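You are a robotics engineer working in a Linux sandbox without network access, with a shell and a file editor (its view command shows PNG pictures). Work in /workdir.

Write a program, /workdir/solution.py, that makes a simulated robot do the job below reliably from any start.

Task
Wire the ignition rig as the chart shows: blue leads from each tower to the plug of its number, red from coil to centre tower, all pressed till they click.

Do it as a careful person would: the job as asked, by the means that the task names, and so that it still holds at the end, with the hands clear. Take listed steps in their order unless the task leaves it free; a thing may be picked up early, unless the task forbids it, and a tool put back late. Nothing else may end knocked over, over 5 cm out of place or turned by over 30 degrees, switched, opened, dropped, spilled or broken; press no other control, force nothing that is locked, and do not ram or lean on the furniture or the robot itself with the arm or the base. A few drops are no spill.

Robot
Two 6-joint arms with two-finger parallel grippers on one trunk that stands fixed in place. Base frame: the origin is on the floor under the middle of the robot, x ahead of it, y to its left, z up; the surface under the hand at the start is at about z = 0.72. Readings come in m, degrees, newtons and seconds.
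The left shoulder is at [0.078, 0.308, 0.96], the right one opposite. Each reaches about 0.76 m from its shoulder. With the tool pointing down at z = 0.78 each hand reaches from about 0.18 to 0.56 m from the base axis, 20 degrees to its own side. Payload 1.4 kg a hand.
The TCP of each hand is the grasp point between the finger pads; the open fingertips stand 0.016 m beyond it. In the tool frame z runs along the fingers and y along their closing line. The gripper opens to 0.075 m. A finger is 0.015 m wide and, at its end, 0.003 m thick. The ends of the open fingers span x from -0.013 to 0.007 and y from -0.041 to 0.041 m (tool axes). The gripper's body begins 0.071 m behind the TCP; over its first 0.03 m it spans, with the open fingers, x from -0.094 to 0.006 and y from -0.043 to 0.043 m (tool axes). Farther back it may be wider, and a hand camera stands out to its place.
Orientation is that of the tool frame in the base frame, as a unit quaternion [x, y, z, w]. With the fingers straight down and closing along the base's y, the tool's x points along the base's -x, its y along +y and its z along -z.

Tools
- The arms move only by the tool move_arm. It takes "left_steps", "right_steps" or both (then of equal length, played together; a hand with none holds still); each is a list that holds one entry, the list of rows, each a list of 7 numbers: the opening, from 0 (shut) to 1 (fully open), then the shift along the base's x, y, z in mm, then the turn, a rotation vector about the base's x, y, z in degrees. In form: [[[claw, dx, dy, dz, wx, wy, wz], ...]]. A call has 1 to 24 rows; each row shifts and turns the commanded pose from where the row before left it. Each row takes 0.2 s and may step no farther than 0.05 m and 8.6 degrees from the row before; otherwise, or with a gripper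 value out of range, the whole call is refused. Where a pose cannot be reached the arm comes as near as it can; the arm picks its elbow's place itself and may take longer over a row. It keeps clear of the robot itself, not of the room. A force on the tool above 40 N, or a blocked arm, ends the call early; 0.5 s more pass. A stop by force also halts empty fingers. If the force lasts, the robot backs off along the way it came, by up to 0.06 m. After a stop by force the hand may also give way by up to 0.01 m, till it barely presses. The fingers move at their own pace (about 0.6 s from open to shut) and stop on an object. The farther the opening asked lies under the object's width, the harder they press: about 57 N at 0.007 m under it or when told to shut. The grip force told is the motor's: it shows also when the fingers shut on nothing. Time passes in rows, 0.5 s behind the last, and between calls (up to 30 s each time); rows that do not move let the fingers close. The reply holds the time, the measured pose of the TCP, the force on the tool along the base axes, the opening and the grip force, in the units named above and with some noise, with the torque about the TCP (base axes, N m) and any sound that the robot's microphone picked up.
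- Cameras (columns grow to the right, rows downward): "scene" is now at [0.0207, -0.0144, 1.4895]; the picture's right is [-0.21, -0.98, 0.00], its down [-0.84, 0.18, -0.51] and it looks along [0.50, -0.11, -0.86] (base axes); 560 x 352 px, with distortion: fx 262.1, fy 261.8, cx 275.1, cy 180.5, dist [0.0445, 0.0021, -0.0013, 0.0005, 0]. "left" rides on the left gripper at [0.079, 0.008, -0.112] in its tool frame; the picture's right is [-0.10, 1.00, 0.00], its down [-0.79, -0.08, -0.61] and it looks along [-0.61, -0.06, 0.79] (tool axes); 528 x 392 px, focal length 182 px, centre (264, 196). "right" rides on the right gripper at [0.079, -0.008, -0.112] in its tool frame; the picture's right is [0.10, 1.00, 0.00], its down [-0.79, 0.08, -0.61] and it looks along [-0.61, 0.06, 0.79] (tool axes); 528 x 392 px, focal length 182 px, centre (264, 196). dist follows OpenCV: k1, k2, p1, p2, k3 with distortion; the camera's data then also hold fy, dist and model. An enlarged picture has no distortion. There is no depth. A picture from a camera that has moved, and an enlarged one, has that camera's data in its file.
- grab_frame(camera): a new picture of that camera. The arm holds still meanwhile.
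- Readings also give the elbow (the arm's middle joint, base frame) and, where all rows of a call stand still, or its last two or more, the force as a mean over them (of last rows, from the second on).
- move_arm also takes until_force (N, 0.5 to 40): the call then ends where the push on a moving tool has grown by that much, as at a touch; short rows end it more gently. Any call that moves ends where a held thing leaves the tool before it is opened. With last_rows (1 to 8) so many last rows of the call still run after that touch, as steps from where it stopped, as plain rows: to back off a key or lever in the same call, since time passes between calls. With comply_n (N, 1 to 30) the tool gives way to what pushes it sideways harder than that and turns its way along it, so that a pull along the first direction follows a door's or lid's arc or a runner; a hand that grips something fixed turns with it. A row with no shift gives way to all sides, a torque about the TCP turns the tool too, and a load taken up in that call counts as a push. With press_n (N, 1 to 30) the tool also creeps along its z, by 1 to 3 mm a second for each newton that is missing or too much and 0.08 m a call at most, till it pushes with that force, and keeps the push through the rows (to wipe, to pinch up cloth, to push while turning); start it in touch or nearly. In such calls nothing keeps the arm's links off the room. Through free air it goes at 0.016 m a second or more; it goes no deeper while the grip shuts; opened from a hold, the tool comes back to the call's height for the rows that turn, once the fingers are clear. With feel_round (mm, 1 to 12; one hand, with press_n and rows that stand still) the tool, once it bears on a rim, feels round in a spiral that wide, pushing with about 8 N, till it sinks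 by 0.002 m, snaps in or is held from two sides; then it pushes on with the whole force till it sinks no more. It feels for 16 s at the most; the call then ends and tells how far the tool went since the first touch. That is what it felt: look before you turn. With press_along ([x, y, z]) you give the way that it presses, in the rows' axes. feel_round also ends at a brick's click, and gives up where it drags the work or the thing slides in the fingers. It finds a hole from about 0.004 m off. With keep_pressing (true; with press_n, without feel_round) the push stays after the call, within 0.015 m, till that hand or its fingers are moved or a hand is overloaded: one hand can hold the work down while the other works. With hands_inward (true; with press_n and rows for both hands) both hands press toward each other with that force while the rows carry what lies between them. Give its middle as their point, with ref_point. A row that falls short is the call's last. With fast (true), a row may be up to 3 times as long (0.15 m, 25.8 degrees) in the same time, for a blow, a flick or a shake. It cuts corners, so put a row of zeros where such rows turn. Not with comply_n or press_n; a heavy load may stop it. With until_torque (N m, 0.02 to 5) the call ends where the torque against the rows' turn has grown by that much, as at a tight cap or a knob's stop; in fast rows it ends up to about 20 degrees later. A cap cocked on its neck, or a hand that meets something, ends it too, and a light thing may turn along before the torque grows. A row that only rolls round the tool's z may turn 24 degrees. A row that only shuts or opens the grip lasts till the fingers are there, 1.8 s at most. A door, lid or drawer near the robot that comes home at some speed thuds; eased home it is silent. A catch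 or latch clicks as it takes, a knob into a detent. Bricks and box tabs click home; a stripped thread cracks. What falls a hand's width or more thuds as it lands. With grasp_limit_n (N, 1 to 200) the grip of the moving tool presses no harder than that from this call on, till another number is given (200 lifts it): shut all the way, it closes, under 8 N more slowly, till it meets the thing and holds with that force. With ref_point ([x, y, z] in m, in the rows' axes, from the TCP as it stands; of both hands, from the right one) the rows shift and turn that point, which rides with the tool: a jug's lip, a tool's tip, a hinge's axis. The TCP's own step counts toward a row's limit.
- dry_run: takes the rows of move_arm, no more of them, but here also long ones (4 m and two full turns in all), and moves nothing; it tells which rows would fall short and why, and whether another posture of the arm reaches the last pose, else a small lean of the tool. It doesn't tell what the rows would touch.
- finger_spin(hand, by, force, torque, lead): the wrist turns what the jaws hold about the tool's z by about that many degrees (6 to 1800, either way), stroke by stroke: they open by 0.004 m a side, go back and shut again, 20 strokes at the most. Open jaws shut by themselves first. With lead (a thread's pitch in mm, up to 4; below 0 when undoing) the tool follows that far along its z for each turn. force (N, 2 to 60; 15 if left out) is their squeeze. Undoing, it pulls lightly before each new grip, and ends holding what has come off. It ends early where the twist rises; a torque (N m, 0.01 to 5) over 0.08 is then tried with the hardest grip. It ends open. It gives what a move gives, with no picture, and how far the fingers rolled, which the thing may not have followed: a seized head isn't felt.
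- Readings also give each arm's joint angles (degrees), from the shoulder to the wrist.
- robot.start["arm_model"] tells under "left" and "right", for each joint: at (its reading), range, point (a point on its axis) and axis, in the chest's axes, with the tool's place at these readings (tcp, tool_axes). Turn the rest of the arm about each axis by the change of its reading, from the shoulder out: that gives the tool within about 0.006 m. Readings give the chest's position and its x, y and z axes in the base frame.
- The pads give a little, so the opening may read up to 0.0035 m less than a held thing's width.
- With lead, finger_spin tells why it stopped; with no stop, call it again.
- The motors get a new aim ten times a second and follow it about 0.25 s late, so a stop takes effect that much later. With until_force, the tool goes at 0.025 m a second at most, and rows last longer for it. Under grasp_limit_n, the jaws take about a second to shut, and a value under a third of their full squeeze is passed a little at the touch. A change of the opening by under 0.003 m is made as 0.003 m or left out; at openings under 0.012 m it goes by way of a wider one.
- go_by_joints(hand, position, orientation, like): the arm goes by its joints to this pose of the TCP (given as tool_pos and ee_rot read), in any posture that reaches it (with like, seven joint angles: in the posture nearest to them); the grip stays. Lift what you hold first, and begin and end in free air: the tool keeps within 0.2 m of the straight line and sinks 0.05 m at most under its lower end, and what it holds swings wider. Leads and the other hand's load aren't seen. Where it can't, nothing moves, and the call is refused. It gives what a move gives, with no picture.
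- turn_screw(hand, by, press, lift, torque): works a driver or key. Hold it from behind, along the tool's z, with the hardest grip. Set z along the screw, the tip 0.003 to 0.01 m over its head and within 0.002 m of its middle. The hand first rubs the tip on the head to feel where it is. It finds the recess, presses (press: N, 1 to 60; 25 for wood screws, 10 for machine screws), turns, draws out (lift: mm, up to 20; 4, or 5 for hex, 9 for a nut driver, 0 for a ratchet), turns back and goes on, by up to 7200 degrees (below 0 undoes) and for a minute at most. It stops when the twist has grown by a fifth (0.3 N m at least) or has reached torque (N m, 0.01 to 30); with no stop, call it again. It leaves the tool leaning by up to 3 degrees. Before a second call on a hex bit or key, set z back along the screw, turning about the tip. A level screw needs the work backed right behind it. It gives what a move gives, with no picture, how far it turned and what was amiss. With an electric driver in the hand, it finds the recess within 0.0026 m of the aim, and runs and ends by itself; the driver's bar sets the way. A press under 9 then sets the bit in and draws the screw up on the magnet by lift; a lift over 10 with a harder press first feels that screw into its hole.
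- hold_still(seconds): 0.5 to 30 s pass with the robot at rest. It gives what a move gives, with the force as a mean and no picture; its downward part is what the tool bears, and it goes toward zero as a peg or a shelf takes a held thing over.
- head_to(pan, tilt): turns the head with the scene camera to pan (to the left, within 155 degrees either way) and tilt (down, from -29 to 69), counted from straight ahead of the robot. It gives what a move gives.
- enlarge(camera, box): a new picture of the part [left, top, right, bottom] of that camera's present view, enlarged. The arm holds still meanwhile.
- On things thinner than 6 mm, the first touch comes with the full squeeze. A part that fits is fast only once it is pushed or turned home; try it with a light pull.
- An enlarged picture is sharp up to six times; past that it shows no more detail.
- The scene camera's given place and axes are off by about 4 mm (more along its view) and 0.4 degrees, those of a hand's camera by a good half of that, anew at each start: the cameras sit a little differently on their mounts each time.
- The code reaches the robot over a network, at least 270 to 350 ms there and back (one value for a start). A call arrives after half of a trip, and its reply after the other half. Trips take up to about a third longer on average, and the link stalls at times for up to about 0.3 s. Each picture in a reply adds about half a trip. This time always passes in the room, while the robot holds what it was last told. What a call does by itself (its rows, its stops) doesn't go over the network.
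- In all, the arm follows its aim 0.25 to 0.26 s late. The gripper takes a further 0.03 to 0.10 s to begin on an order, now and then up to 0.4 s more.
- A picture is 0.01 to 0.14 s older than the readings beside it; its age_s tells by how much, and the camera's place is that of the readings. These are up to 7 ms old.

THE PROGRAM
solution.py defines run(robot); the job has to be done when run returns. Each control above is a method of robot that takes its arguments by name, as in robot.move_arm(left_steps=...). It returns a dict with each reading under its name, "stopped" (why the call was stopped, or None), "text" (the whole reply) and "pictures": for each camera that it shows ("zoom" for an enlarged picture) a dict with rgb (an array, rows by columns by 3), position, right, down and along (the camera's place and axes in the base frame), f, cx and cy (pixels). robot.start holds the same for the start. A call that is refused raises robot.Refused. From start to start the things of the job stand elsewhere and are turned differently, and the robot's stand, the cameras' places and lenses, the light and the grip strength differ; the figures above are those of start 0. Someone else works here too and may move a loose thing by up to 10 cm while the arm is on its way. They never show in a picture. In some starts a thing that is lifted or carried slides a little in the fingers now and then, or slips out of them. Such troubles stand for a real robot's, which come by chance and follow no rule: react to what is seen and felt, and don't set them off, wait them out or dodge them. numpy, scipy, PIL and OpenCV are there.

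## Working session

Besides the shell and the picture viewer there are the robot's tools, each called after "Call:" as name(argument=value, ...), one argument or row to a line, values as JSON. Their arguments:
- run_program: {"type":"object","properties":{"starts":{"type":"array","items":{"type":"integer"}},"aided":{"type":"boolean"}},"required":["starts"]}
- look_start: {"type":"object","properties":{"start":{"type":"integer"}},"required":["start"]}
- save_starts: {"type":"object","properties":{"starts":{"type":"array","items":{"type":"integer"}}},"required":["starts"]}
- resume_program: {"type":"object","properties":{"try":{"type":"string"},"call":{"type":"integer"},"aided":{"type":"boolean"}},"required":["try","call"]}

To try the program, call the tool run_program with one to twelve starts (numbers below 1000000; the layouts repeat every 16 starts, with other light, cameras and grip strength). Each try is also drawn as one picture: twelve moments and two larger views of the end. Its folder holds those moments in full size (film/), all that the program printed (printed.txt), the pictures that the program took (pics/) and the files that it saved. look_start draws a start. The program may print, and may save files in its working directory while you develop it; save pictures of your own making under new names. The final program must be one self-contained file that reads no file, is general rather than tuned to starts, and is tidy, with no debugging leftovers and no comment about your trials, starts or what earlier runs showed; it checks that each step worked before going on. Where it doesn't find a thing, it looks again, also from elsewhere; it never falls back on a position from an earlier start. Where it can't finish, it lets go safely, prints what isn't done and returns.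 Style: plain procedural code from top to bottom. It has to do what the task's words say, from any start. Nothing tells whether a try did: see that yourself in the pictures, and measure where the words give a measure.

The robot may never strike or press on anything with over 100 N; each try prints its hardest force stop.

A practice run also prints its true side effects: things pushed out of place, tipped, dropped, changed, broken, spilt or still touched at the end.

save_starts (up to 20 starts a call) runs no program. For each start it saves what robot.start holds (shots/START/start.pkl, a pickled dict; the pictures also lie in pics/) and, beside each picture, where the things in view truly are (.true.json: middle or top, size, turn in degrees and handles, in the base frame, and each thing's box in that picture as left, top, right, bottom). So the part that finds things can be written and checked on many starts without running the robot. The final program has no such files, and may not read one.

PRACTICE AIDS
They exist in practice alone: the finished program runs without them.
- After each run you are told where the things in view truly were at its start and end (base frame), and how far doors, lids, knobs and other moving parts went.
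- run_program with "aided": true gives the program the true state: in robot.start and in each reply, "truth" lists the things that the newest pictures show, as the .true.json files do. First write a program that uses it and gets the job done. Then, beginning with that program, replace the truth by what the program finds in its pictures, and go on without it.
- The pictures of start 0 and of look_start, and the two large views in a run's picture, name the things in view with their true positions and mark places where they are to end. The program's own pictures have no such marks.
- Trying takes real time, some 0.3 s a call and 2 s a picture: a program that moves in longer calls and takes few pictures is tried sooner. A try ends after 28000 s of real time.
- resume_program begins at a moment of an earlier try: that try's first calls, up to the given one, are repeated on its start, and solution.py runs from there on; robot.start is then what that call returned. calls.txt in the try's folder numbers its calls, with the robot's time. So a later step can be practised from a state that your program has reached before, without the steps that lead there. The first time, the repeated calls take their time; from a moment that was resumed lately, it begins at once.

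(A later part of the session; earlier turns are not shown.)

```bash
cd /workdir && cat src/p8_air.py
```

```text
# ---------------------------------------------------------------- taking the boots of a hanging lead

TAKE_OPENING = 0.04
STAND_OFF = 0.07
HANG = CABLE_LENGTH + 0.02


def hang_line(holder, q):
    """Top and bottom of the space in which a lead may hang from a hand."""
    top = forward(holder, q)[..., :3, 3]
    return top, top - HANG * UP


def hanging(holder):
    """The gaps that a lead hanging from a hand needs on a way."""
    def gaps(q):
        top, bottom = hang_line(holder, q[holder])
        return (np.minimum(bench_distance(bottom), trunk_distance(bottom)) - 0.04,
                sight_gap(top, bottom, *arm_balls(OTHER[holder], q[OTHER[holder]], FULL_OPENING)) - 0.09)
    return gaps


def off_table(points):
    """How much nearer to the table's edges or the chart the points are than a falling lead should be."""
    x, y, _ = np.moveaxis(to_rig(points), -1, 0)
    return np.maximum(np.abs(x - 0.04) - 0.07, 0) + np.maximum(np.abs(y - 0.05) - 0.23, 0)


def hoist(hand):
    """Draw a pinched lead up, as straight as the arm allows, until it hangs free."""
    now, place = joints(hand), tool(hand)[:3, 3]
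    q = now + S.random.normal(0, 0.4, (300, 6)) * [0, 0, 0, 1, 0.5, 0.5]
    tops = np.r_[place[:2], 1.08] + S.random.normal(0, 0.03, (300, 3)) * [1, 1, 0]
    q = reach_for(hand, q - [0, 0.4, 0.1, 0, 0, 0], tops)
    tops = forward(hand, q)[:, :3, 3]
    cost = (8 * norm(tops - np.r_[place[:2], 1.08]) + 4 * off_table(tops) + 0.3 * norm(q - now)
            + 20 * np.maximum(0.15 - np.minimum(joint_room(hand, q), q[:, 2] - 0.35), 0)
            + 50 * np.maximum(0.04 - room_gaps(hand, q, 0.0).min(-1), 0))
    return travel({hand: q[cost.argmin()]}, 0.07, lambda q: ())


def holding_cost(hand, T, q):
    """How poor a place and posture are for holding a lead up."""
    return 10 * off_table(T[:, :3, 3]) + 15 * np.maximum(0.2 - np.minimum(joint_room(hand, q), np.nan_to_num(q[:, 2]) - 0.35), 0)


def holding_poses(hand, count):
    """Random poses in which a hand holds a lead up between the arms and leaves room for the other hand."""
    s = SIDE[hand]
    yaw, pitch = s * S.random.uniform(-1.7, 0.2, count), S.random.uniform(0.0, 1.0, count)
    R = turn(2, yaw) @ turn(1, np.pi / 2 + pitch) @ turn(2, S.random.uniform(-2.0, 2.0, count))
    T = pose(R, [0.43, 0.03 * s, 1.25 if hand in S.held else 1.21] + S.random.normal(size=(count, 3)) * [0.05, 0.06, 0.03])
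    q = joints_for(hand, T)
    cost = holding_cost(hand, T, q) + 12 * np.maximum((1.27 if hand in S.held else 1.2) - T[:, 2, 3], 0)
    if hand in S.held:  # a cable that leaves the tail upward may fall across the gripper
        cost = cost + 4 * np.maximum(-(T @ S.held[hand])[:, 2, 0] - 0.2, 0) + 2 * np.maximum(0.25 - pitch, 0)
    else:
        cost = cost + 3 * np.maximum(np.abs(R[:, 2, 0]) - 0.15, 0) + 0.5 * np.abs(yaw + 1.1 * s) + np.abs(pitch - 0.35)
    return T[cost < 3], q[cost < 3], cost[cost < 3]


def present(hand, lower_side=None):
    """Hold a lead up, with the given direction of the tool pointing down as far as it can, or else in any new way."""
    T, q, cost = holding_poses(hand, 6000)
    if lower_side is None:
        cost = cost + 1.5 * np.cos(norm(rotvec(T[:, :3, :3] @ tool(hand)[:3, :3].T))) + 0.5 * S.random.normal(size=6) @ q.T
    else:
        cost = cost + 2 * T[:, 2, :3] @ lower_side + 0.5 * np.abs(q[:, 4] - np.pi / 2)
    return len(q) and travel({hand: q[cost.argmin()]}, 0.12, hanging(hand))


def views_of_lead(holder, middle):
    """Pictures of a hanging lead from the free hand's camera, at places far apart, and from the scene camera."""
    hand = OTHER[holder]
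    S.claw[hand] = FULL_OPENING
    ends = middle + 0.13 * np.vstack([np.eye(3), -np.eye(3)])
    options = viewing_poses(hand, middle, 0.34, 0.44, (-0.3, 0.5), 14000)
    options = options[sight_gap(middle + 0.05 * UP, middle - 0.15 * UP, *arm_balls(hand, options, FULL_OPENING)) > 0.15]
    eyes = (forward(hand, options) @ mount(hand))[:, :3, 3]
    hidden = sight_gap(eyes, middle, *arm_balls(holder, joints(holder), 0.01)) < 0.03
    sides = unit(eyes - middle)
    visited, views = [unit(camera_now("scene")[:3, 3] - middle)], []
    for _ in range(6):
        if len(views) == 3 or not len(options):
            break
        novelty = np.min([norm(sides - side) for side in visited], 0).clip(max=0.8)
        k = (novelty - 0.1 * norm(options - joints(hand)) - 0.4 * hidden).argmax()
        visited.append(sides[k])
        if travel({hand: options[k]}, extra=hanging(holder)):
            views.append(look(hand, ends, 0.04))
    return views[::-1] + [look("scene", ends, 0.04)]


def scan_lead(holder, colour):
    """Look at the hanging lead. Gives its free boots, points all over it, and whether other leads hang on it."""
    top = tool(holder)[:3, 3]
    held = tool(holder) @ S.held[holder] if holder in S.held else None
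    views = views_of_lead(holder, top - 0.07 * UP if held is None else carry(held, [-0.06, 0, 0]) - 0.13 * UP)
    keep('air', views, holder, colour)
    if len(views) < 3:
        return [], top[None], False

    def around(points):
        near = (norm(points[..., :2] - top[:2]) < 0.22) & (points[..., 2] < top[2] + 0.12) & (points[..., 2] > 0.87)
        near[near] = bench_distance(points[near]) > 0.025
        return near

    def free(points):
        return around(points) & (True if held is None else norm(points - carry(held, PIN_MIDDLE)) > 0.025)

    boots = [boot for boot in find_boots(views, colour, free) if held is None or norm(boot.pose[:3, 3] - held[:3, 3]) > 0.035]
    lines = [line[around(line)] for line in [boot.line for boot in boots] + trace_cables(views, colour, around)]
    lengths = [STEP * np.sum(norm(line[:, None] - np.vstack([top] + lines[:k])).min(1) > 0.012) for k, line in enumerate(lines)]
    other_colour = "red" if colour == "blue" else "blue"
    tangled = (len(boots) > (2 if held is None else 1) or sum(sorted(lengths)[-2:]) > 1.5 * CABLE_LENGTH
               or any(len(boot.line) > 16 for boot in find_boots(views, other_colour, free)))
    if held is not None:
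        tangled |= any(norm(boot.line - carry(held, TAIL_END)).min() > CABLE_LENGTH - STEP * len(boot.line) + 0.05 for boot in boots)
    say('scan', [(round(b.share, 2), 6 * len(b.line) - 6) for b in boots], [int(1000 * l) for l in lengths if l], 'tangled' * int(tangled))
    pins = [carry(boot.pose, np.outer([-0.3, 0.3, 1], PIN_TIP)) for boot in boots]
    return [boot.pose for boot in boots], np.vstack([top] + lines + pins), tangled


def lead_gap(hand, q, points):
    """Gap between an arm with its fingers ready and points of a lead, for each of several cases."""
    centres, radii = arm_balls(hand, q, TAKE_OPENING)
    square = dot(centres, centres)[:, :, None] + dot(points, points)[:, None] - 2 * centres @ np.swapaxes(points, 1, 2)
    return (np.sqrt(np.maximum(square, 0)) - radii[:, None]).min((1, 2))


def hanging_twist(B):
    """The heading at which a cable would end up that leaves a boot's tail and bends straight down."""
    tail = -B[..., :3, 0]
    axis = np.cross(tail, -UP)
    pin = (rotation(unit(axis) * np.arccos(-tail[..., 2:].clip(-1, 1))) @ B[..., :3, 2:3])[..., 0]
    return np.arctan2(pin[..., 1], pin[..., 0])


def holder_moves(holder):
    """Ways to move the holding hand: joint angles, how the lead would move, the cost, and whether that is a guess."""
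    T, count = tool(holder), 2500
    yaws = S.random.uniform(-2.2, 2.2, count)
    places = [0.43, 0.0, 1.27 if holder in S.held else 1.22] + S.random.normal(size=(count, 3)) * [0.06, 0.09, 0.045]
    level = pose(turn(2, yaws) @ T[:3, :3], places)
    q = joints_for(holder, level)
    cost = holding_cost(holder, level, q) + 0.1 * np.abs(yaws)
    usable = np.flatnonzero(cost < 3)[:450]
    tilted, tilted_q, tilted_cost = (part[:250] for part in holding_poses(holder, count))
    moves = tilted @ inverse(T)
    if holder in S.held:
        twist = hanging_twist(tilted @ S.held[holder]) - hanging_twist(T @ S.held[holder])
        root = carry(S.held[holder], [-0.07, 0, 0])
        moves = pose(turn(2, twist), carry(tilted, root)) @ pose(np.eye(3), -carry(T, root))
    return (np.vstack([q[usable], tilted_q]), np.vstack([level[usable] @ inverse(T), moves]),
            np.r_[cost[usable], 0.5 * tilted_cost + 1.6 + 1.5 * (1 - moves[:, 2, 2])],
            np.arange(len(usable) + len(moves)) >= len(usable))


def snag_costs(takes, points):
    """For each pose of the tool, how much of a lead lies where the fingers pass as they come in and shut."""
    x, y, z = np.moveaxis(carry(inverse(takes), points), -1, 0)
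    within = np.minimum(0.021 - z, np.minimum(0.011 - x, x + 0.012 + 0.65 * (0.016 - z)))
    aside = 7 * np.clip((np.abs(y) - 0.005) / 0.008, 0, 1)
    threaded = 12 * np.clip(-(z + 0.004) / 0.008, 0, 1) * np.clip((x + 0.022) / 0.02, 0, 1)
    return (np.clip(within / 0.006, 0, 1) * np.maximum(aside, threaded) * (np.abs(y) < TAKE_OPENING / 2 + 0.015)).max(1)


def choose_take(holder, boots, points, grip_cost):
    """The cheapest way for the free hand to get one of the boots, with a move of the holding hand."""
    hand = OTHER[holder]
    q, moves, move_cost, guessed = holder_moves(holder)
    best = SimpleNamespace(cost=np.inf)
    for B in boots:
        first = grip_cost + snag_costs(B @ GRIPS, points)
        grips = np.argsort(first)[:70]
        takes = moves[:, None] @ B @ GRIPS[grips]
        near, far = joints_for(hand, takes), joints_for(hand, backed(takes, STAND_OFF))
        room = np.minimum(np.minimum(joint_room(hand, near), joint_room(hand, far) + 0.08), np.nan_to_num(near[..., 2]) - 0.4)
        behind = -carry(inverse(B @ GRIPS[grips]), points.mean(0))[:, 2]
        cost = (move_cost[:, None] + first[grips]
                + 30 * np.maximum(0.3 - room, 0) ** 2 + 99 * (room < 0.1)
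                + 25 * np.maximum((0.97 if holder in S.held else 1.11) - takes[..., 2, 3], 0) + 10 * off_table(takes[..., :3, 3])
                + 20 * np.maximum(behind - 0.02, 0) * (holder not in S.held))
        order = np.argsort(cost + S.random.uniform(0, 1.5, cost.shape), None)[:700]
        m, g = np.unravel_index(order[cost.ravel()[order] < 50], cost.shape)
        if not len(m):
            continue
        cost, others = cost[m, g], carry(moves[m], points[norm(points - carry(B, GRIP_POINT)) > 0.035])
        for postures in (near[m, g], far[m, g]):
            gap = np.minimum(arms_gap(hand, postures, TAKE_OPENING, q[m], 0.01), room_gaps(hand, postures, TAKE_OPENING).min(1))
            cost = cost + 60 * np.maximum(0.04 - gap, 0) + 99 * (gap < 0.018) + 100 * np.maximum(0.018 - lead_gap(hand, postures, others), 0)
        k = cost.argmin()
        if cost[k] < best.cost:
            best = SimpleNamespace(cost=cost[k], boot=B, index=grips[g[k]], guessed=guessed[m[k]],
                                   goals={holder: q[m[k]], hand: far[m[k], g[k]]})
    return best


def refit_boot(views, colour, start, spread, trust):
    """Fit a boot from a start and, if little of its outline is found, from starts rolled about its pin and its tail."""
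    found, shares, _ = fit_boot(views, colour, start, spread, trust)
    if shares[0] < 0.7:
        for twist in ([0, 0, 0.6], [0, 0, -0.6], [0.35, 0, 0], [-0.35, 0, 0]):
            other, other_shares, _ = fit_boot(views, colour, found @ pose(rotation(twist), np.zeros(3)), spread, trust)
            if other_shares.sum() > shares.sum() + 0.08:
                found, shares = other, other_shares
    return found, shares


def follow_boot(hand, colour, B, doubt):
    """Look at a hanging boot that should be near the pose B until it is found at rest. Gives its pose or None."""
    still = False
    for _ in range(5):
        views = boot_views(hand, B, 0.012 + 2 * doubt)
        spread = np.r_[[doubt] * 3, [0.06 + 10 * doubt] * 3]
        tries = S.random.normal(size=(4000, 6)) * spread
        start = likely_boots(views, colour, B @ pose(rotation(tries[:, 3:]), tries[:, :3]), 1)[0] if doubt > 0.004 else B
        found, shares = refit_boot(views, colour, start, np.minimum(spread, [0.003] * 3 + [0.15] * 3), 1.5 * spread)
        keep('hand', views, found); d = inverse(B) @ found
        say('   follow', shares.round(2), (d[:3, 3] * 1000).round(1), np.degrees(rotvec(d[:3, :3])).round())
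        if shares.max() > 0.4 and shares[0] > 0.2:
            moved = norm(carry(found, GRIP_POINT) - carry(B, GRIP_POINT))
            if moved < 0.002 or (still and moved < 0.004):
                return found
            B, doubt, still = found, np.clip(moved / 2, 0.003, 0.008), True
        else:
            doubt = min(1.5 * doubt, 0.015)
    return None


def holds_boot(hand):
    return 0.0072 < opening(hand) < 0.0135


def measure_grip(hand, colour, doubt):
    """Find anew how the boot sits in the fingers. Gives whether the pictures showed it there."""
    views = boot_views(hand, tool(hand) @ S.held[hand], 0.012)
    spread = np.array([doubt, doubt, doubt, 0.2, 0.12, 0.08])
    found, shares, _ = fit_boot(views, colour, tool(hand) @ S.held[hand], spread, spread, GRIP_POINT)
    keep('hand', views, found); d = inverse(tool(hand) @ S.held[hand]) @ found
    say('   grip', hand, shares.round(2), ((carry(d, GRIP_POINT) - GRIP_POINT) * 1000).round(1), np.degrees(rotvec(d[:3, :3])).round())
    if shares[0] > 0.35:
        S.held[hand] = inverse(tool(hand)) @ found
    return shares[0] > 0.35


def let_go(hand, width, distance=0.05):
    """Open the fingers and draw them back."""
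    S.held.pop(hand, None)
    set_grip(hand, width)
    T = tool(hand)
    for way in (backed(T, distance), shifted(backed(T, distance / 2), distance / 2 * UP), backed(T, distance / 2)):
        if joint_room(hand, joints_for(hand, way)) > 0:
            return not glide({hand: way}, 0.08)
    return False


def close_in(hand, colour, B, grip, doubt):
    """Bring the fingers round a hanging boot's tail, looking again on the way, and shut them."""
    for distance in (0.03, 0.0):
        B = follow_boot(hand, colour, B, doubt)
        if B is None or glide({hand: backed(B @ grip, distance)}, 0.06):
            return False
        settle(hand, backed(B @ grip, distance), tolerance=0.002 if distance else 0.001)
        doubt = 0.003
    set_grip(hand, 0.0)
    S.held[hand] = inverse(tool(hand)) @ B
    say('closed', opening(hand))
    return holds_boot(hand) and measure_grip(hand, colour, 0.002)


def take_boot(holder, plan):
    """Get the free hand a boot of the lead that hangs from the holder. Gives what went wrong, or None."""
    hand = OTHER[holder]
    grip_cost, missed = grip_costs(plan, hand), 0.0
    for attempt in range(8):
        if not (holds_boot(holder) if holder in S.held else holds_cable(holder)):
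            return "lost"
        boots, points, tangled = scan_lead(holder, plan.colour)
        if tangled:
            return "tangled"
        take = choose_take(holder, boots, points, grip_cost + missed)
        say('take cost %.1f' % take.cost, *([take.guessed, np.degrees([LEANS[take.index], TILTS[take.index]]).round()] if take.cost < 99 else []))
        if take.cost > 7.5 + attempt:
            present(holder)
            continue
        if take.guessed:
            travel({holder: take.goals[holder]}, 0.12, hanging(holder))
            continue
        B, carried = inverse(tool(holder)) @ take.boot, carry(inverse(tool(holder)), points)
        S.claw[hand] = TAKE_OPENING
        if not travel(take.goals, 0.12, lambda q: [lead_gap(hand, q[hand], carry(forward(holder, q[holder]), carried)) - 0.04]):
            continue
        wait(1.5)
        if close_in(hand, plan.colour, tool(holder) @ B, GRIPS[take.index], 0.008):
            say('plan cost %.1f' % heading_costs(plan).min())
            if holder not in S.held:
                rest_of_lead = carry(inverse(tool(hand)) @ tool(holder), carried.mean(0))
                let_go(holder, TAKE_OPENING, STAND_OFF)
                present(hand, unit(unit(rest_of_lead) - S.held[hand][:3, 0]))
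            return None
        missed = missed + 1.2 * np.exp(-((LEANS - LEANS[take.index]) / 0.35) ** 2)
        let_go(hand, TAKE_OPENING, STAND_OFF)
    return "no grip"


def lay_down(hand):
    """Lay the hanging lead out on the table beside the rig, and let go of it."""
    rest(OTHER[hand])
    count, y = 4000, 0.245 if hand == "left" else -0.23
    way = S.random.choice([-1, 1])
    spots = [0.05 + 0.07 * way, y, TABLE_Z + 0.045] + S.random.normal(size=(count, 3)) * [0.03, 0.01, 0]
    T = frame(S.random.normal(0, 0.45, (count, 3)) - UP, S.random.normal(size=(count, 3)), carry(rig_pose(), spots))
    high = shifted(T, rig_pose()[:3, :3] @ [-0.13 * way, 0, 0.27])
    q, above = joints_for(hand, T), joints_for(hand, high)
    room = np.minimum(np.minimum(joint_room(hand, q), joint_room(hand, above)), np.nan_to_num(q[:, 2]) - 0.35)
    q, above = q[room > 0.05][:500], above[room > 0.05][:500]
    if len(q):
        gap = np.minimum(room_gaps(hand, q, TAKE_OPENING).min(1), strand_gap(hand, q, TAKE_OPENING))
        k = (0.3 * norm(above - joints(hand)) + 100 * np.maximum(0.025 - gap, 0)).argmin()
        travel({hand: above[k]}, 0.1, lambda q: ())
        travel({hand: q[k]}, 0.07, lambda q: ())
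    let_go(hand, TAKE_OPENING, STAND_OFF)
    rest(hand)
```

```bash
cd /workdir && cat src/p9_seat.py
```

```text
# ---------------------------------------------------------------- pressing the boots in

PIN_LENGTH = PIN_TIP[2] - BARREL_BASE
HOVER = 0.022


def slack(A, B):
    """How much farther apart two boots of a lead could be."""
    beyond = TAIL_END - [0.03, 0, 0]
    return CABLE_LENGTH - 0.1 - norm(carry(A, beyond) - carry(B, beyond))


def winding(T, toward):
    """By what angle a cable from the fingers toward a point misses the hand's body and the boot that they hold."""
    way = unit(((toward - T[..., :3, 3])[..., None, :] @ T[..., :3, :3])[..., 0, :])
    angles = np.radians(np.arange(50, 226, 12))
    return np.arccos((way[..., :1] * np.sin(angles) + way[..., 2:] * np.cos(angles)).max(-1).clip(-1, 1))


def carrying(plan):
    """The gaps that the held boots and their cable need on a way."""
    def gaps(q):
        tools = [forward(hand, q[hand]) for hand in S.held]
        boots = [T @ held for T, held in zip(tools, S.held.values())]
        both = boots + [S.plugged[name] for name in plan.names if name in S.plugged]
        return ([bench_distance(carry(B, PIN_TIP)) - 0.025 for B in boots] + [slack(*both)]
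                + [0.02 * (winding(T, carry(B, TAIL_END - [0.03, 0, 0])) - 0.7) for T, B in zip(tools, both[::-1])])
    return gaps


def over_socket(hand, name, angle, height):
    """The tool's pose that has the pin's tip at a height over a socket."""
    return shifted(seated(name, angle), (PIN_LENGTH + height) * UP) @ inverse(S.held[hand])


def waiting_posture(hand, own, busy):
    """Where a hand can wait with its boot while the other works at the pose busy: cost and joint angles."""
    other, count = OTHER[hand], 4000
    shifts = S.random.normal(size=(count, 3)) * [0.07, 0.07, 0.04] + [0, 0.05 * SIDE[hand], 0.07]
    turns = S.random.normal(0, 0.3, (count, 3))
    T = pose(rotation(turns) @ own[:3, :3], own[:3, 3] + shifts)
    q = joints_for(hand, T)
    seated_boot = shifted(busy @ S.held[other], -(HOVER + PIN_LENGTH) * UP)
    cost = (3 * norm(shifts) + 0.5 * norm(turns) + 60 * np.maximum(0.015 - slack(T @ S.held[hand], seated_boot), 0)
            + 20 * np.maximum(0.12 - np.minimum(joint_room(hand, q), np.nan_to_num(q[:, 2]) - 0.35), 0)
            + 60 * np.maximum(0.05 - bench_distance(carry(T @ S.held[hand], PIN_TIP)), 0))
    index = np.argsort(cost)[:900]
    index = index[cost[index] < 20]
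    if not len(index):
        return np.inf, np.full(6, np.nan)
    q, cost = q[index], cost[index]
    gaps = [room_gaps(hand, q, 0.01).min(1), strand_gap(hand, q, 0.01) + 0.015]
    for way in (busy, shifted(busy, -(HOVER + PIN_LENGTH) * UP), backed(shifted(busy, -HOVER * UP), 0.04)):
        posture = joints_for(other, way)
        if not np.isnan(posture).any():
            gaps.append(arms_gap(hand, q, 0.01, posture, RELEASE_OPENING))
    gap = np.min(gaps, 0)
    cost = cost + 80 * np.maximum(0.04 - gap, 0) + 99 * (gap < 0.01)
    return cost.min(), q[cost.argmin()]


def bear(hand, point, aim, upright, forces):
    """Aim the soft joints so that a point of the tool exerts the forces, one to a row. Gives the new aim."""
    q = joints_for(hand, pose(upright, carry(read_pose(hand), point) - upright @ point))
    goals = forward(hand, q + np.asarray(forces) @ yielding(hand, q, point).T)
    if np.isnan(goals).any():
        return aim
    rows = 1 + int(norm(rotvec(goals[0, :3, :3] @ aim[:3, :3].T)) / 0.05)
    stopped = play({hand: list(between(aim, goals[0], np.arange(1, rows + 1) / rows)) + list(goals[1:])}, aim)
    return read_pose(hand) if stopped else goals[-1]


def pushing(force, rocking=0.0):
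    """The forces of a push straight down; a sideways force that goes round once frees a pin that sticks."""
    return np.vstack([np.zeros(3), rocking * heading(np.linspace(0, 2 * np.pi, 7 if rocking else 0)), np.zeros((2, 3))]) - force * UP


def push_to_click(hand, point, aim, forces, limit):
    """Push harder step by step, till the click or till the force read passes the limit, and ease off. Gives whether it came."""
    clicks, start, upright = S.clicks, carry(read_pose(hand), point), read_pose(hand)[:3, :3]
    for force in forces:
        aim = bear(hand, point, aim, upright, pushing(force, 2.0 * (force > 12)))
        gone = carry(read_pose(hand), point) - start
        say('   push', force, (gone * 1000).round(1), F(hand).round())
        if S.clicks > clicks or S.last["stopped"] or norm(S.last[hand + "_force"]) > limit or norm(gone[:2]) > 0.006 + 0.0004 * force:
            break
    bear(hand, point, aim, upright, pushing(0))
    return S.clicks > clicks


def pull_out(hand, name):
    """Draw the held boot up and clear of a socket, pulling harder while it sticks. Gives whether it came."""
    aim, tip, force = read_pose(hand), carry(S.held[hand], PIN_TIP), 0
    upright, height = aim[:3, :3], (carry(tool(hand), tip) - socket_place(name))[2]
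    for _ in range(20):
        before, pops = height, S.pops
        aim = bear(hand, tip, aim, upright, pushing(-force))
        height = (carry(tool(hand), tip) - socket_place(name))[2]
        say('   pull', force, round(1000 * height, 1), F(hand).round(), opening(hand))
        if height > 0.0008 * force - 0.003 or not holds_boot(hand):
            break
        force = 5 if S.pops > pops or height > before + 0.012 else min(force + 4, 38)
    bear(hand, tip, aim, upright, pushing(0))
    return holds_boot(hand) and height > -0.003 and not glide({hand: shifted(tool(hand), 0.03 * UP)}, 0.05)


def inched(hand, point, shifts):
    """Poses (as read) that shift a point of the tool by shoulder and elbow alone, as the soft wrist sticks in small moves."""
    now = read_pose(hand)
    q = np.tile(np.nan_to_num(joints_for(hand, now)), (len(shifts), 1))
    return forward(hand, reach_for(hand, q, carry(now, point) + shifts, point))


def inch(hand, point, shift):
    return play({hand: inched(hand, point, np.outer(eased(1 + int(norm(shift) / 0.005)), shift))})


def pin_view(hand, hole):
    return look(hand, np.vstack([hole, carry(tool(hand) @ S.held[hand], np.array([PIN_TIP, TAIL_END, BOOT_TOP]))]), 0.017)


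def sight_pin(hand, colour, hole, reach):
    """Find the held boot's pin anew, and a socket's hole in the same picture. Gives the hole, or None."""
    view = pin_view(hand, hole)
    shift, share = centre_pin(view, colour, tool(hand) @ S.held[hand])
    B = shifted(tool(hand) @ S.held[hand], shift * (share > 0.55))
    S.held[hand] = inverse(tool(hand)) @ B
    found, score = find_hole(view, hole, reach, [B])
    keep('pin', view, B, found)
    say('   pin', ((carry(B, PIN_TIP) - found) * 1000).round(1), 'read', ((carry(B, PIN_TIP) - hole) * 1000).round(1), round(score, 2), round(share, 2))
    return found if score > 0.3 else None


def pin_miss(hand, hole):
    """Look at a pin that has been set down. Gives by how much it missed the hole, or None where it has gone in."""
    view, B = pin_view(hand, hole), tool(hand) @ S.held[hand]
    found, score = find_hole(view, hole, 0.007, [B])
    tip = carry(B, PIN_TIP)
    sight, off = unit(tip - view.T[:3, 3]), tip - (found if score > 0.3 else hole)
    miss = off - sight * off[2] / sight[2]
    brass = sample(colours(view)["brass"], project(view, tip + 0.0007 * unit(B[:3, 2] - sight * dot(sight, B[:3, 2]))))
    ahead = unit(sight * [1, 1, 0])
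    behind_rim = dot(miss, ahead) < -0.002 and norm(np.cross(miss, ahead)) < 0.002
    keep('pin', view, B, found)
    say('   land u %.1f v %.1f z %.1f' % (1000 * dot(miss, ahead), 1000 * np.cross(ahead, miss)[2], 1000 * off[2]), round(score, 2), 'brass %.1f' % brass, ((tip - hole) * 1000).round(1), F(hand).round())
    if norm((tip - hole)[:2]) < 0.0065 and ((behind_rim and off[2] < -0.002) or (brass < 0.5 and (behind_rim or score < 0.3))):
        return None
    return miss


def enter(hand, name, colour):
    """Steer the held pin over a socket and set it down, till it goes in. Gives the hole's place and the arm's aim, or None."""
    hole, seen, landings = socket_place(name), False, 0
    bias = 0.001 * unit((camera_now(hand)[:3, 3] - hole) * [1, 1, 0])
    for step in range(20):
        found = sight_pin(hand, colour, hole, 0.006 if seen else 0.012)
        if found is not None:
            hole, seen = found, True
        if landings == 6 or (step >= 2 and not seen) or not holds_boot(hand):
            break
        tip = carry(S.held[hand], PIN_TIP)
        way = hole + bias - carry(tool(hand), tip)
        if seen and way[2] > -0.012 and norm(way[:2]) < 0.0035:
            path = inched(hand, tip, np.vstack([way * [1, 1, 0.3], way * [1, 1, 0.7], way, way - 0.003 * UP]))
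            if play({hand: path}):
                break
            upright = path[-1][:3, :3]
            aim = bear(hand, tip, path[-1], upright, np.vstack([np.outer([-2, -4], UP), pushing(min(7 + 1.5 * landings, 11), 1.5)]))
            miss = pin_miss(hand, hole)
            if miss is None:
                return hole, aim
            bear(hand, tip, aim, upright, pushing(0))
            bias, landings = bias - 0.3 * miss / max(norm(miss) / 0.003, 1), landings + 1
            way = np.maximum(hole - carry(tool(hand), tip), 0) * UP + 0.002 * UP
        if inch(hand, tip, way + 0.007 * UP):
            break
    return None


def shut_empty(hand):
    """Shut the fingers on nothing, drawing farther back as long as they catch something."""
    for _ in range(4):
        set_grip(hand, 0.0)
        if opening(hand) < 0.002:
            return True
        say('   caught', opening(hand))
        let_go(hand, TAKE_OPENING, 0.03)
    return False


def press_home(hand, name, colour, B):
    """Press a boot that stands in its socket home with the shut fingertips.

    Gives whether it clicked, or None where the boot is not there.
    """
    leans, tilts = (a.ravel() for a in np.meshgrid(np.radians([-30, -15, 0, 15, 30]), np.radians([12, 20, 30])))
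    R = seated(name, HEADINGS)[:, None, :3, :3] @ turn(0, leans) @ turn(1, -tilts)
    corners = np.broadcast_to(np.c_[0 * leans + 0.004, 0.0025 * np.sign(leans), 0 * leans + 0.016], R.shape[:-1])
    T = pose(R, carry(B, BOOT_TOP) - dot(R, corners[..., None, :]))
    q = np.nan_to_num(joints_for(hand, T))
    gap = arms_gap(hand, q, 0.0, joints(OTHER[hand]), opening(OTHER[hand]))
    cost = (pressing_costs(hand, T, corners, 0.0) + 5 * leans ** 2 + 0.5 * norm(q - joints(hand)) + 80 * np.maximum(0.035 - gap, 0)
            + S.random.uniform(0, 0.3, gap.shape))
    T, corner = T.reshape(-1, 4, 4)[cost.argmin()], corners.reshape(-1, 3)[cost.argmin()]
    say('press', name, round(cost.min(), 1))
    if cost.min() > 50 or not shut_empty(hand) or not travel({hand: joints_for(hand, shifted(T, 0.035 * UP))}, 0.1):
        return False
    glide({hand: shifted(T, 0.015 * UP)}, 0.05)
    clicked = None
    for step in range(8):
        views = boot_views(hand, B, 0.016)
        spread = np.array([0.002 if step else 0.004] * 2 + [0.002, 0.06, 0.06, 0.15])
        found, shares, _ = fit_boot(views, colour, B, spread, spread)
        keep('hand', views, found)
        if shares[0] < 0.22:
            say('   top unseen', shares.round(2))
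            continue
        sight = found[:3, 3] - views[0].T[:3, 3]
        B, clicked = shifted(found, sight * (B[2, 3] - found[2, 3]) / sight[2]), False
        way = carry(B, BOOT_TOP) - carry(tool(hand), corner)
        say('   top', shares.round(2), (-way * 1000).round(1))
        if way[2] > -0.009 and norm(way[:2]) < 0.002 + 0.0004 * step:
            path = inched(hand, corner, np.outer(eased(4), way - 0.004 * UP))
            clicked = not play({hand: path}) and push_to_click(hand, corner, path[-1], (6, 11, 16, 20, 24, 27, 30, 33, 36), 37)
            break
        inch(hand, corner, way + max(-way[2] - 0.008, 0.005) * UP)
    glide({hand: shifted(T, 0.035 * UP)}, 0.06)
    return clicked


def insert(hand, name, angle, colour):
    """Put the held boot's pin into a socket and press till it clicks. Gives whether it did."""
    for _ in range(2):
        T, clicks = over_socket(hand, name, angle, HOVER), S.clicks
        if glide({hand: T}, 0.05) or not holds_boot(hand):
            return False
        settle(hand, T, carry(S.held[hand], PIN_TIP), 0.005, 2)
        say('   hover', np.degrees(rotvec(tool(hand)[:3, :3] @ T[:3, :3].T)).round(1), F(hand).round(), 'q3 %.0f' % np.degrees(joints(hand)[2]))
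        hole, aim = enter(hand, name, colour) or (None, None)
        say('ENTER', aim is not None)
        if aim is not None:
            tip = carry(S.held[hand], PIN_TIP)
            clicked = push_to_click(hand, tip, aim, (11, 15, 19, 22), 28) or S.clicks > clicks
            offset = carry(tool(hand), tip) - hole
            say('   eased', clicked, (offset * 1000).round(1), F(hand).round())
            if clicked or (offset[2] < -0.0065 and norm(offset[:2]) < 0.0075):
                let_go(hand, RELEASE_OPENING, 0.06)
                B = shifted(seated(name, angle), max(PIN_LENGTH + offset[2], 0.003) * UP)
                for _ in range(3):
                    if clicked is False:
                        clicked = press_home(hand, name, colour, B)
                return bool(clicked)
        if not pull_out(hand, name) or not measure_grip(hand, colour, 0.0012) or aim is None:
            break
    return False


def seat_boot(plan):
    """Press in one of the held boots; the other hand, if it holds one too, waits nearby."""
    best = best_seating(plan)
    share, angles = best.sockets, best.angles
    if best.anew:
        say('regrip', best.anew)
        plan.failed[share[best.anew[0]]] *= 0.5
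        let_go(best.anew[0], TAKE_OPENING, STAND_OFF)
        return
    hover = {hand: over_socket(hand, share[hand], angles[hand], HOVER) for hand in S.held}
    hand, goals = next(iter(S.held)), {}
    if len(S.held) == 2:
        waits = {hand: waiting_posture(hand, hover[hand], hover[OTHER[hand]]) for hand in SIDE}
        hand = max(SIDE, key=lambda hand: waits[hand][0])
        goals[OTHER[hand]] = waits[OTHER[hand]][1]
        say('waits', {h: round(w[0], 1) for h, w in waits.items()})
    name = share[hand]
    goals[hand] = joints_for(hand, shifted(hover[hand], 0.015 * UP))
    say('seat', hand, name, {h: np.degrees(t).round() for h, t in angles.items()}, 'cost %.1f' % best.cost, np.degrees(rotvec(S.held[hand][:3, :3].T)).round())
    if travel(goals, 0.12, carrying(plan)) and holds_boot(hand) and measure_grip(hand, plan.colour, 0.0012):
        cost = heading_costs(plan)
        if cost[best.index] > cost.min() + 2 or hand in best_seating(plan).anew:
            return
        if insert(hand, name, angles[hand], plan.colour):
            S.plugged[name] = seated(name, angles[hand])
            rest(hand)
            return
    say('seat failed')
    plan.failed[name] += 3 + 5 * (off_heading(angles[hand]) < 0.4)
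    if hand not in S.held:
        rest(hand)


def unplug(name, colour):
    """Take a seated boot by its tail and draw it out again."""
    B = S.plugged.pop(name)
    k = off_heading(tail_heading(B)).argmin()
    costs = {hand: seating_costs(hand, name, GRIPS)[:, k] + S.random.uniform(0, 0.7, len(GRIPS)) for hand in SIDE}
    hand = min(SIDE, key=lambda hand: costs[hand].min())
    grip = GRIPS[costs[hand].argmin()]
    rest(OTHER[hand])
    S.claw[hand] = RELEASE_OPENING
    if travel({hand: joints_for(hand, backed(B @ grip, 0.04))}):
        for distance in (0.025, 0.012, 0.0):
            spread = np.array([0.003, 0.003, 0.002, 0.02, 0.02, 0.15])
            B, shares, _ = fit_boot(boot_views(hand, B, 0.018), colour, B, spread, spread)
            say('   seated', shares.round(2))
            glide({hand: backed(B @ grip, distance)}, 0.04)
            settle(hand, backed(B @ grip, distance), tolerance=0.0015)
        set_grip(hand, 0.0)
        S.held[hand] = inverse(tool(hand)) @ B
        if holds_boot(hand) and pull_out(hand, name):
            measure_grip(hand, colour, 0.002)
            return
        let_go(hand, RELEASE_OPENING)
    S.plugged[name] = seated(name, tail_heading(B))
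```

```bash
cd /workdir && cat src/p9_wire.py src/dev_tail.py src/e14.py; cat lg.sh lg2.sh mk.sh ed.py lib.py
```

```text
# ---------------------------------------------------------------- the job

JOBS = [(("tower %d" % n, "plug %d" % n), "blue") for n in (1, 2, 5, 6, 3, 4)] + [(("coil", "centre tower"), "red")]
TRIES = 30
PATCH = np.array([0.2, 0.15])


def colour_at(name):
    return "red" if name in ("coil", "centre tower") else "blue"


def patch_to_search(colour, searched):
    """The middle of the patch where the scene camera sees the most loose cable and the least has been searched."""
    rest(*SIDE)
    view = look("scene", carry(rig_pose(), [[x, y, TABLE_Z] for x in (-0.2, 0.35) for y in (-0.4, 0.45)]), 0.0)
    image = ridge(view, colour)
    for line in S.plugged_lines:
        explain([view], [image], line, 0.008)
    seen = at_height(view, crest_pixels(image, 2000), TABLE_Z + 0.01)
    seen = seen[bench_distance(seen) > -0.04]
    weight, seen = 1 + 3 * on_rig(seen) * (len(S.plugged) < 6), to_rig(seen)[:, :2]
    centres = np.array([(x, y) for x in np.arange(-0.04, 0.2, 0.03) for y in np.arange(-0.26, 0.29, 0.03)])
    amount = np.exp(-(((seen - centres[:, None]) / (0.8 * PATCH)) ** 4).sum(-1)) @ weight + 30 * np.abs(centres[:, 1])
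    for place in searched:
        amount = amount * (1 - 0.5 * np.exp(-(norm(centres - to_rig(place)[:2]) / 0.15) ** 2))
    return carry(rig_pose(), np.r_[centres[amount.argmax()], TABLE_Z + 0.005])


def fetch(colour):
    """Pick a loose lead up by its cable. Gives the hand that holds it, or None."""
    searched = []
    for _ in range(8):
        searched.append(patch_to_search(colour, searched))
        hand = pick_from(searched[-1], PATCH, colour)
        say('pick', to_rig(searched[-1]), hand)
        if hand:
            return hand
    return None


def inspect():
    """Look the rig over: strike off the sockets that are seen to be empty, and trace the plugged cables."""
    hand = max(SIDE, key=lambda hand: SIDE[hand] * rig_pose()[1, 3])
    rest(OTHER[hand])
    views = survey(hand, carry(rig_pose(), [0.02, 0.0, 0.79]), [0.2, 0.2])
    ridges = {colour: [ridge(view, colour) for view in views] for colour in ("blue", "red")}
    S.plugged_lines = []
    for name, B in list(S.plugged.items()):
        if max(find_hole(view, socket_place(name), 0.004)[1] for view in views) > 0.38:
            say('EMPTY', name)
            del S.plugged[name]
            continue
        options = seated(name, tail_heading(B) + np.radians(np.arange(-45, 46, 5)))
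        stubs = carry(options, TAIL_END - np.outer([0.002, 0.005, 0.008], [1, 0, 0]))
        B = S.plugged[name] = options[cable_score(views, ridges[colour_at(name)], stubs).mean(1).argmax()]
        S.plugged_lines.append(trace_from_boot(views, ridges[colour_at(name)], B))
    S.strands = np.vstack([np.zeros((0, 3))] + S.plugged_lines)
    keep('rig', views)
    say('inspect', [6 * len(l) - 6 for l in S.plugged_lines])


def raise_lead(hand):
    """Lift the lead that a hand holds and hold it up. Gives False where it is caught on something."""
    rest(OTHER[hand])
    pops, start = S.pops, joints(hand)
    if (not hoist(hand) and S.last["stopped"]) or S.pops > pops:
        S.missed.append(forward(hand, start)[:3, 3])
        travel({hand: start}, 0.07, lambda q: ())
        return False
    present(hand, -S.held[hand][:3, 0] if hand in S.held else np.zeros(3))
    return True


def wire(names, colour):
    """Put in one lead, starting afresh from whatever state a mishap leaves. Gives whether it is in."""
    plan = make_plan(names, colour)
    for _ in range(TRIES):
        for hand in [hand for hand in S.held if not holds_boot(hand)]:
            say('lost', hand, opening(hand))
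            let_go(hand, TAKE_OPENING)
        home = [name for name in names if name in S.plugged]
        checkpoint(names=names)
        if len(home) == 2:
            return True
        if len(home) + len(S.held) == 2:
            seat_boot(plan)
        elif home:
            unplug(home[0], colour)
        else:
            holder = next(iter(S.held), None) or fetch(colour)
            if holder is None:
                break
            trouble = "lost" if tool(holder)[2, 3] < 1.15 and not raise_lead(holder) else take_boot(holder, plan)
            say('take', trouble)
            if trouble == "lost":
                let_go(holder, TAKE_OPENING)
            elif trouble:
                lay_down(holder)
    return False


def set_up(robot):
    begin(robot)
    rest(*SIDE)
    if not find_rig():
        return False
    find_chart()
    choose_rests()
    calibrated = []
    for hand in SIDE:
        calibrated.append(calibrate_arm(hand) or calibrate_arm(hand))
        rest(hand)
    say('set up', calibrated, S.calibration[:4], np.round(S.chart, 3))
    return all(calibrated)


def open_jobs():
    return [(names, colour) for names, colour in JOBS if not all(name in S.plugged for name in names)]


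def free_hands():
    """Put down whatever the hands hold."""
    holders = list(S.held) or [hand for hand in SIDE if holds_cable(hand)]
    for hand in holders[1:]:
        let_go(hand, TAKE_OPENING)
    for hand in holders[:1]:
        if len(S.plugged) % 2:
            let_go(hand, TAKE_OPENING)
        else:
            lay_down(hand)


def wire_all():
    for _ in range(3):
        for names, colour in open_jobs():
            say('JOB', names)
            if not wire(names, colour):
                say('JOB FAILED')
                free_hands()
            inspect()


def run(robot):
    try:
        if set_up(robot):
            wire_all()
        else:
            print("The rig could not be found and measured.")
    except robot.Refused as refusal:
        print("The robot refused a call:", refusal)
        free_hands()
    rest(*SIDE)
    for names, colour in open_jobs():
        print("Not done: the %s lead from %s to %s." % (colour, *names))

# ================= development only
import pickle, os, time, sys, glob
np.set_printoptions(precision=4, suppress=True, linewidth=200)
_call = call
LIMIT = 1e9
class Enough(Exception): pass
DEV = SimpleNamespace(n=0, log=[], t0=time.process_time())
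def call(name, **arguments):
    if S.last['time_s'] > LIMIT: say('TIME'); raise Enough()
    r = _call(name, **arguments); DEV.n += 1
    if r.get('stopped'): say('STOP', r['stopped'].split('hand)')[-1][:70])
    known = ('left', 'right', 'time_s', 'chest', 'head', 'stopped', 'text', 'pictures', 'truth')
    extra = {a: b for a, b in r.items() if not a.startswith(known + ('stops so',)) and 'times' not in a and a != 'taken'}
    if extra: say(str(extra)[:200])
    if r.get('stopped') and 'blocked' in r['stopped']: keep('blocked')
    return r
def say(*a):
    import re
    t = re.sub(r'np\.\w+\(([^)]*)\)', r'\1', ' '.join(str(x) for x in a)).replace("'", '')
    print('[%d %.0fs cpu%.0f]' % (DEV.n, S.last['time_s'], time.process_time() - DEV.t0), t, flush=True, file=open('log.txt', 'a'))
def checkpoint(tag='', **more):
    d = {k: v for k, v in vars(S).items() if k != 'robot'}; d['last'] = {a: b for a, b in S.last.items() if a != 'pictures'}
    pickle.dump((d, more), open('ck_%04d%s.pkl' % (DEV.n, tag), 'wb')); say('checkpoint', tag)
def restore(robot, path):
    d, more = pickle.load(open(glob.glob('/workdir/runs/' + path + '*.pkl')[0], 'rb')); vars(S).update(d); S.robot = robot
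    DEV.n = int(path.split('ck_')[1][:4])
    return more
def savelog(): pickle.dump(DEV.log, open('log.pkl', 'wb'))
def auto(robot):
    for f in sorted(glob.glob('/workdir/runs/*/ck_*.pkl'), reverse=True):
        d, more = pickle.load(open(f, 'rb'))
        if abs(d['last']['time_s'] - robot.start['time_s']) < 3 and all(np.allclose(d['last'][h + '_tool_pos'], robot.start[h + '_tool_pos'], atol=6e-4) for h in SIDE):
            S.pops = 0; vars(S).update(d); S.robot = robot; take_readings(robot.start); DEV.n = int(f.split('ck_')[1][:4]); print('restored', f)
            return more
    raise RuntimeError('no checkpoint')
def keep(tag, *things):
    def strip(x):
        if isinstance(x, (list, tuple)): return type(x)(strip(y) for y in x)
        if isinstance(x, SimpleNamespace): return SimpleNamespace(**{k: v for k, v in vars(x).items() if k != 'colours'})
        return x
    st = {k: v for k, v in vars(S).items() if k not in ('robot', 'scene', 'hand_view')}; st['last'] = {a: b for a, b in S.last.items() if a != 'pictures'}
    pickle.dump((strip(things), st), open('keep_%04d_%s.pkl' % (DEV.n, tag), 'wb'))
def F(h): return np.array(S.last.get(h + '_mean force', S.last[h + '_force']))
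_run = run
def run(robot):
    try:
        if robot.start['time_s'] > 1:
            more = auto(robot)
            if ONE: wire(more['names'], colour_at(more['names'][0]))
            else: wire_all()
            rest(*SIDE)
        else: _run(robot)
    except Enough: pass
    print('plugged', len(S.plugged), 'time', int(S.last['time_s']), 'calls', DEV.n)
ONE = False
ONE = False
LIMIT = 800
#!/bin/bash
D='   boot |checkpoint|   follow|   grip|heard|first touch'
grep -v -E "${3:-$D}" /workdir/runs/$1_start$2/log.txt | sed -E 's/ cpu[0-9]*\]/]/; s/ +/ /g; s/np.float64\(([^)]*)\)/\1/g; s/stopped in row [0-9]+ \([a-z]+ hand\)//; s/; the commanded pose.*//' | tr -d "'" | cut -c1-130
#!/bin/bash
r=$1; shift
for s in "$@"; do echo; echo "== $s"; ./lg.sh $r $s '   boot |checkpoint|   follow|   grip|first touch|   pin|   push|   top|   way|   hover|   pull|   land|options|SINK|waits|plan cost|take None|closed 0.0(09|10|11)|snap|set up' | sed -E 's/the force on the tool passed its limit at//; s/\(the readings.*//; s/^\[([0-9]+) ([0-9]+)s\]/\1:/; s/left/L/g; s/right/R/g; s/take cost/tc/; s/False/F/; s/True/T/; s/eased (.) \[([^]]*)\].*/eased \1/; s/pick \[ ?([-0-9.]{4})[0-9]* +([-0-9.]{5})[^]]*\]/pick \1 \2/; s/\.0([,}])/\1/g' | tr '\n' '|'; done; echo
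#!/bin/bash
cd /workdir; cat "$@" > solution.py
def sub(p,a,b,new):
    s=open(p).read(); i=s.index(a); j=s.index(b,i) if b else len(s); open(p,'w').write(s[:i]+new+s[j:])
def rep(p,a,b):
    s=open(p).read(); assert s.count(a)==1,(a,s.count(a)); open(p,'w').write(s.replace(a,b))
import pickle,glob,json,sys,time,os
for _f in sorted(glob.glob('/workdir/src/p[1-9]_*.py')): exec(compile(open(_f).read(),_f,'exec'))
np.set_printoptions(precision=4,suppress=True,linewidth=200)
def state(path):
    d,more=pickle.load(open(glob.glob('/workdir/runs/'+path+'*.pkl')[0],'rb')); take_readings(d['last']); vars(S).update(d); return more
def pic(f,cam):
    f=glob.glob('/workdir/runs/'+f+'*.png')[0]
    c=json.load(open(f[:-4]+'.json')); c['rgb']=cv2.imread(f)[...,::-1].copy(); return make_view(cam,c)
def draw_boot(view,T,k=2,half=0.04,size=400,im=None):
    pts,nr,sh=boot_outline(unit(T[:3,3]-view.T[:3,3])@T[:3,:3])
    c=project(view,T[:3,3]); k=size/(2*half*view.f/depth(view,T[:3,3]))
    M=np.array([[k,0,size/2-k*c[0]],[0,k,size/2-k*c[1]]])
    im=cv2.warpAffine(view.rgb,M,(size,size),flags=cv2.INTER_CUBIC)
    im=(255*(im/255.)**0.7).astype(np.uint8)
    for p,cl in zip(project(view,carry(T,pts[sh])),OUTLINE_COLOUR[sh]):
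        u=M@np.r_[p,1]; cv2.circle(im,(int(u[0]*8),int(u[1]*8)),9,[(0,255,0),(255,0,255),(255,255,0)][cl],-1,cv2.LINE_AA,3)
    return im
def sheet(ims,cols,out='/workdir/v/a.png',labels=None):
    h=max(i.shape[0] for i in ims); w=max(i.shape[1] for i in ims); rows=-(-len(ims)//cols)
    M=np.zeros((rows*h,cols*w,3),np.uint8)
    for n,i in enumerate(ims):
        i=i.copy()
        if labels: cv2.putText(i,str(labels[n]),(3,14),0,0.45,(255,255,0),1,cv2.LINE_AA)
        M[n//cols*h:n//cols*h+i.shape[0],n%cols*w:n%cols*w+i.shape[1]]=i
    cv2.imwrite(out,M[...,::-1])
PAL=[(255,255,0),(0,255,0),(255,0,255),(0,255,255),(255,128,0),(255,255,255),(128,255,128),(255,128,128),(0,0,0)]
def draw_lines(view,lines):
    im=view.rgb.copy()
    for n,l in enumerate(lines):
        u=project(view,l); cv2.polylines(im,[(u*8).astype(np.int32)],False,PAL[n%9],1,cv2.LINE_AA,3)
        for e in (0,-1): cv2.circle(im,tuple(u[e].astype(int)),3,PAL[n%9],1)
        cv2.putText(im,'%d'%(len(l)*6-6),tuple(u[len(u)//2].astype(int)+3),0,0.4,PAL[n%9],1,cv2.LINE_AA)
    return im
def F(h): return np.array(S.last[h+"_force"])
def kept(f):
    things,st=pickle.load(open(f,'rb')); take_readings(st['last']); vars(S).update(st); return things
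def keep(*a): pass
def say(*a):
    if os.environ.get("SAY"): print(*a)
```

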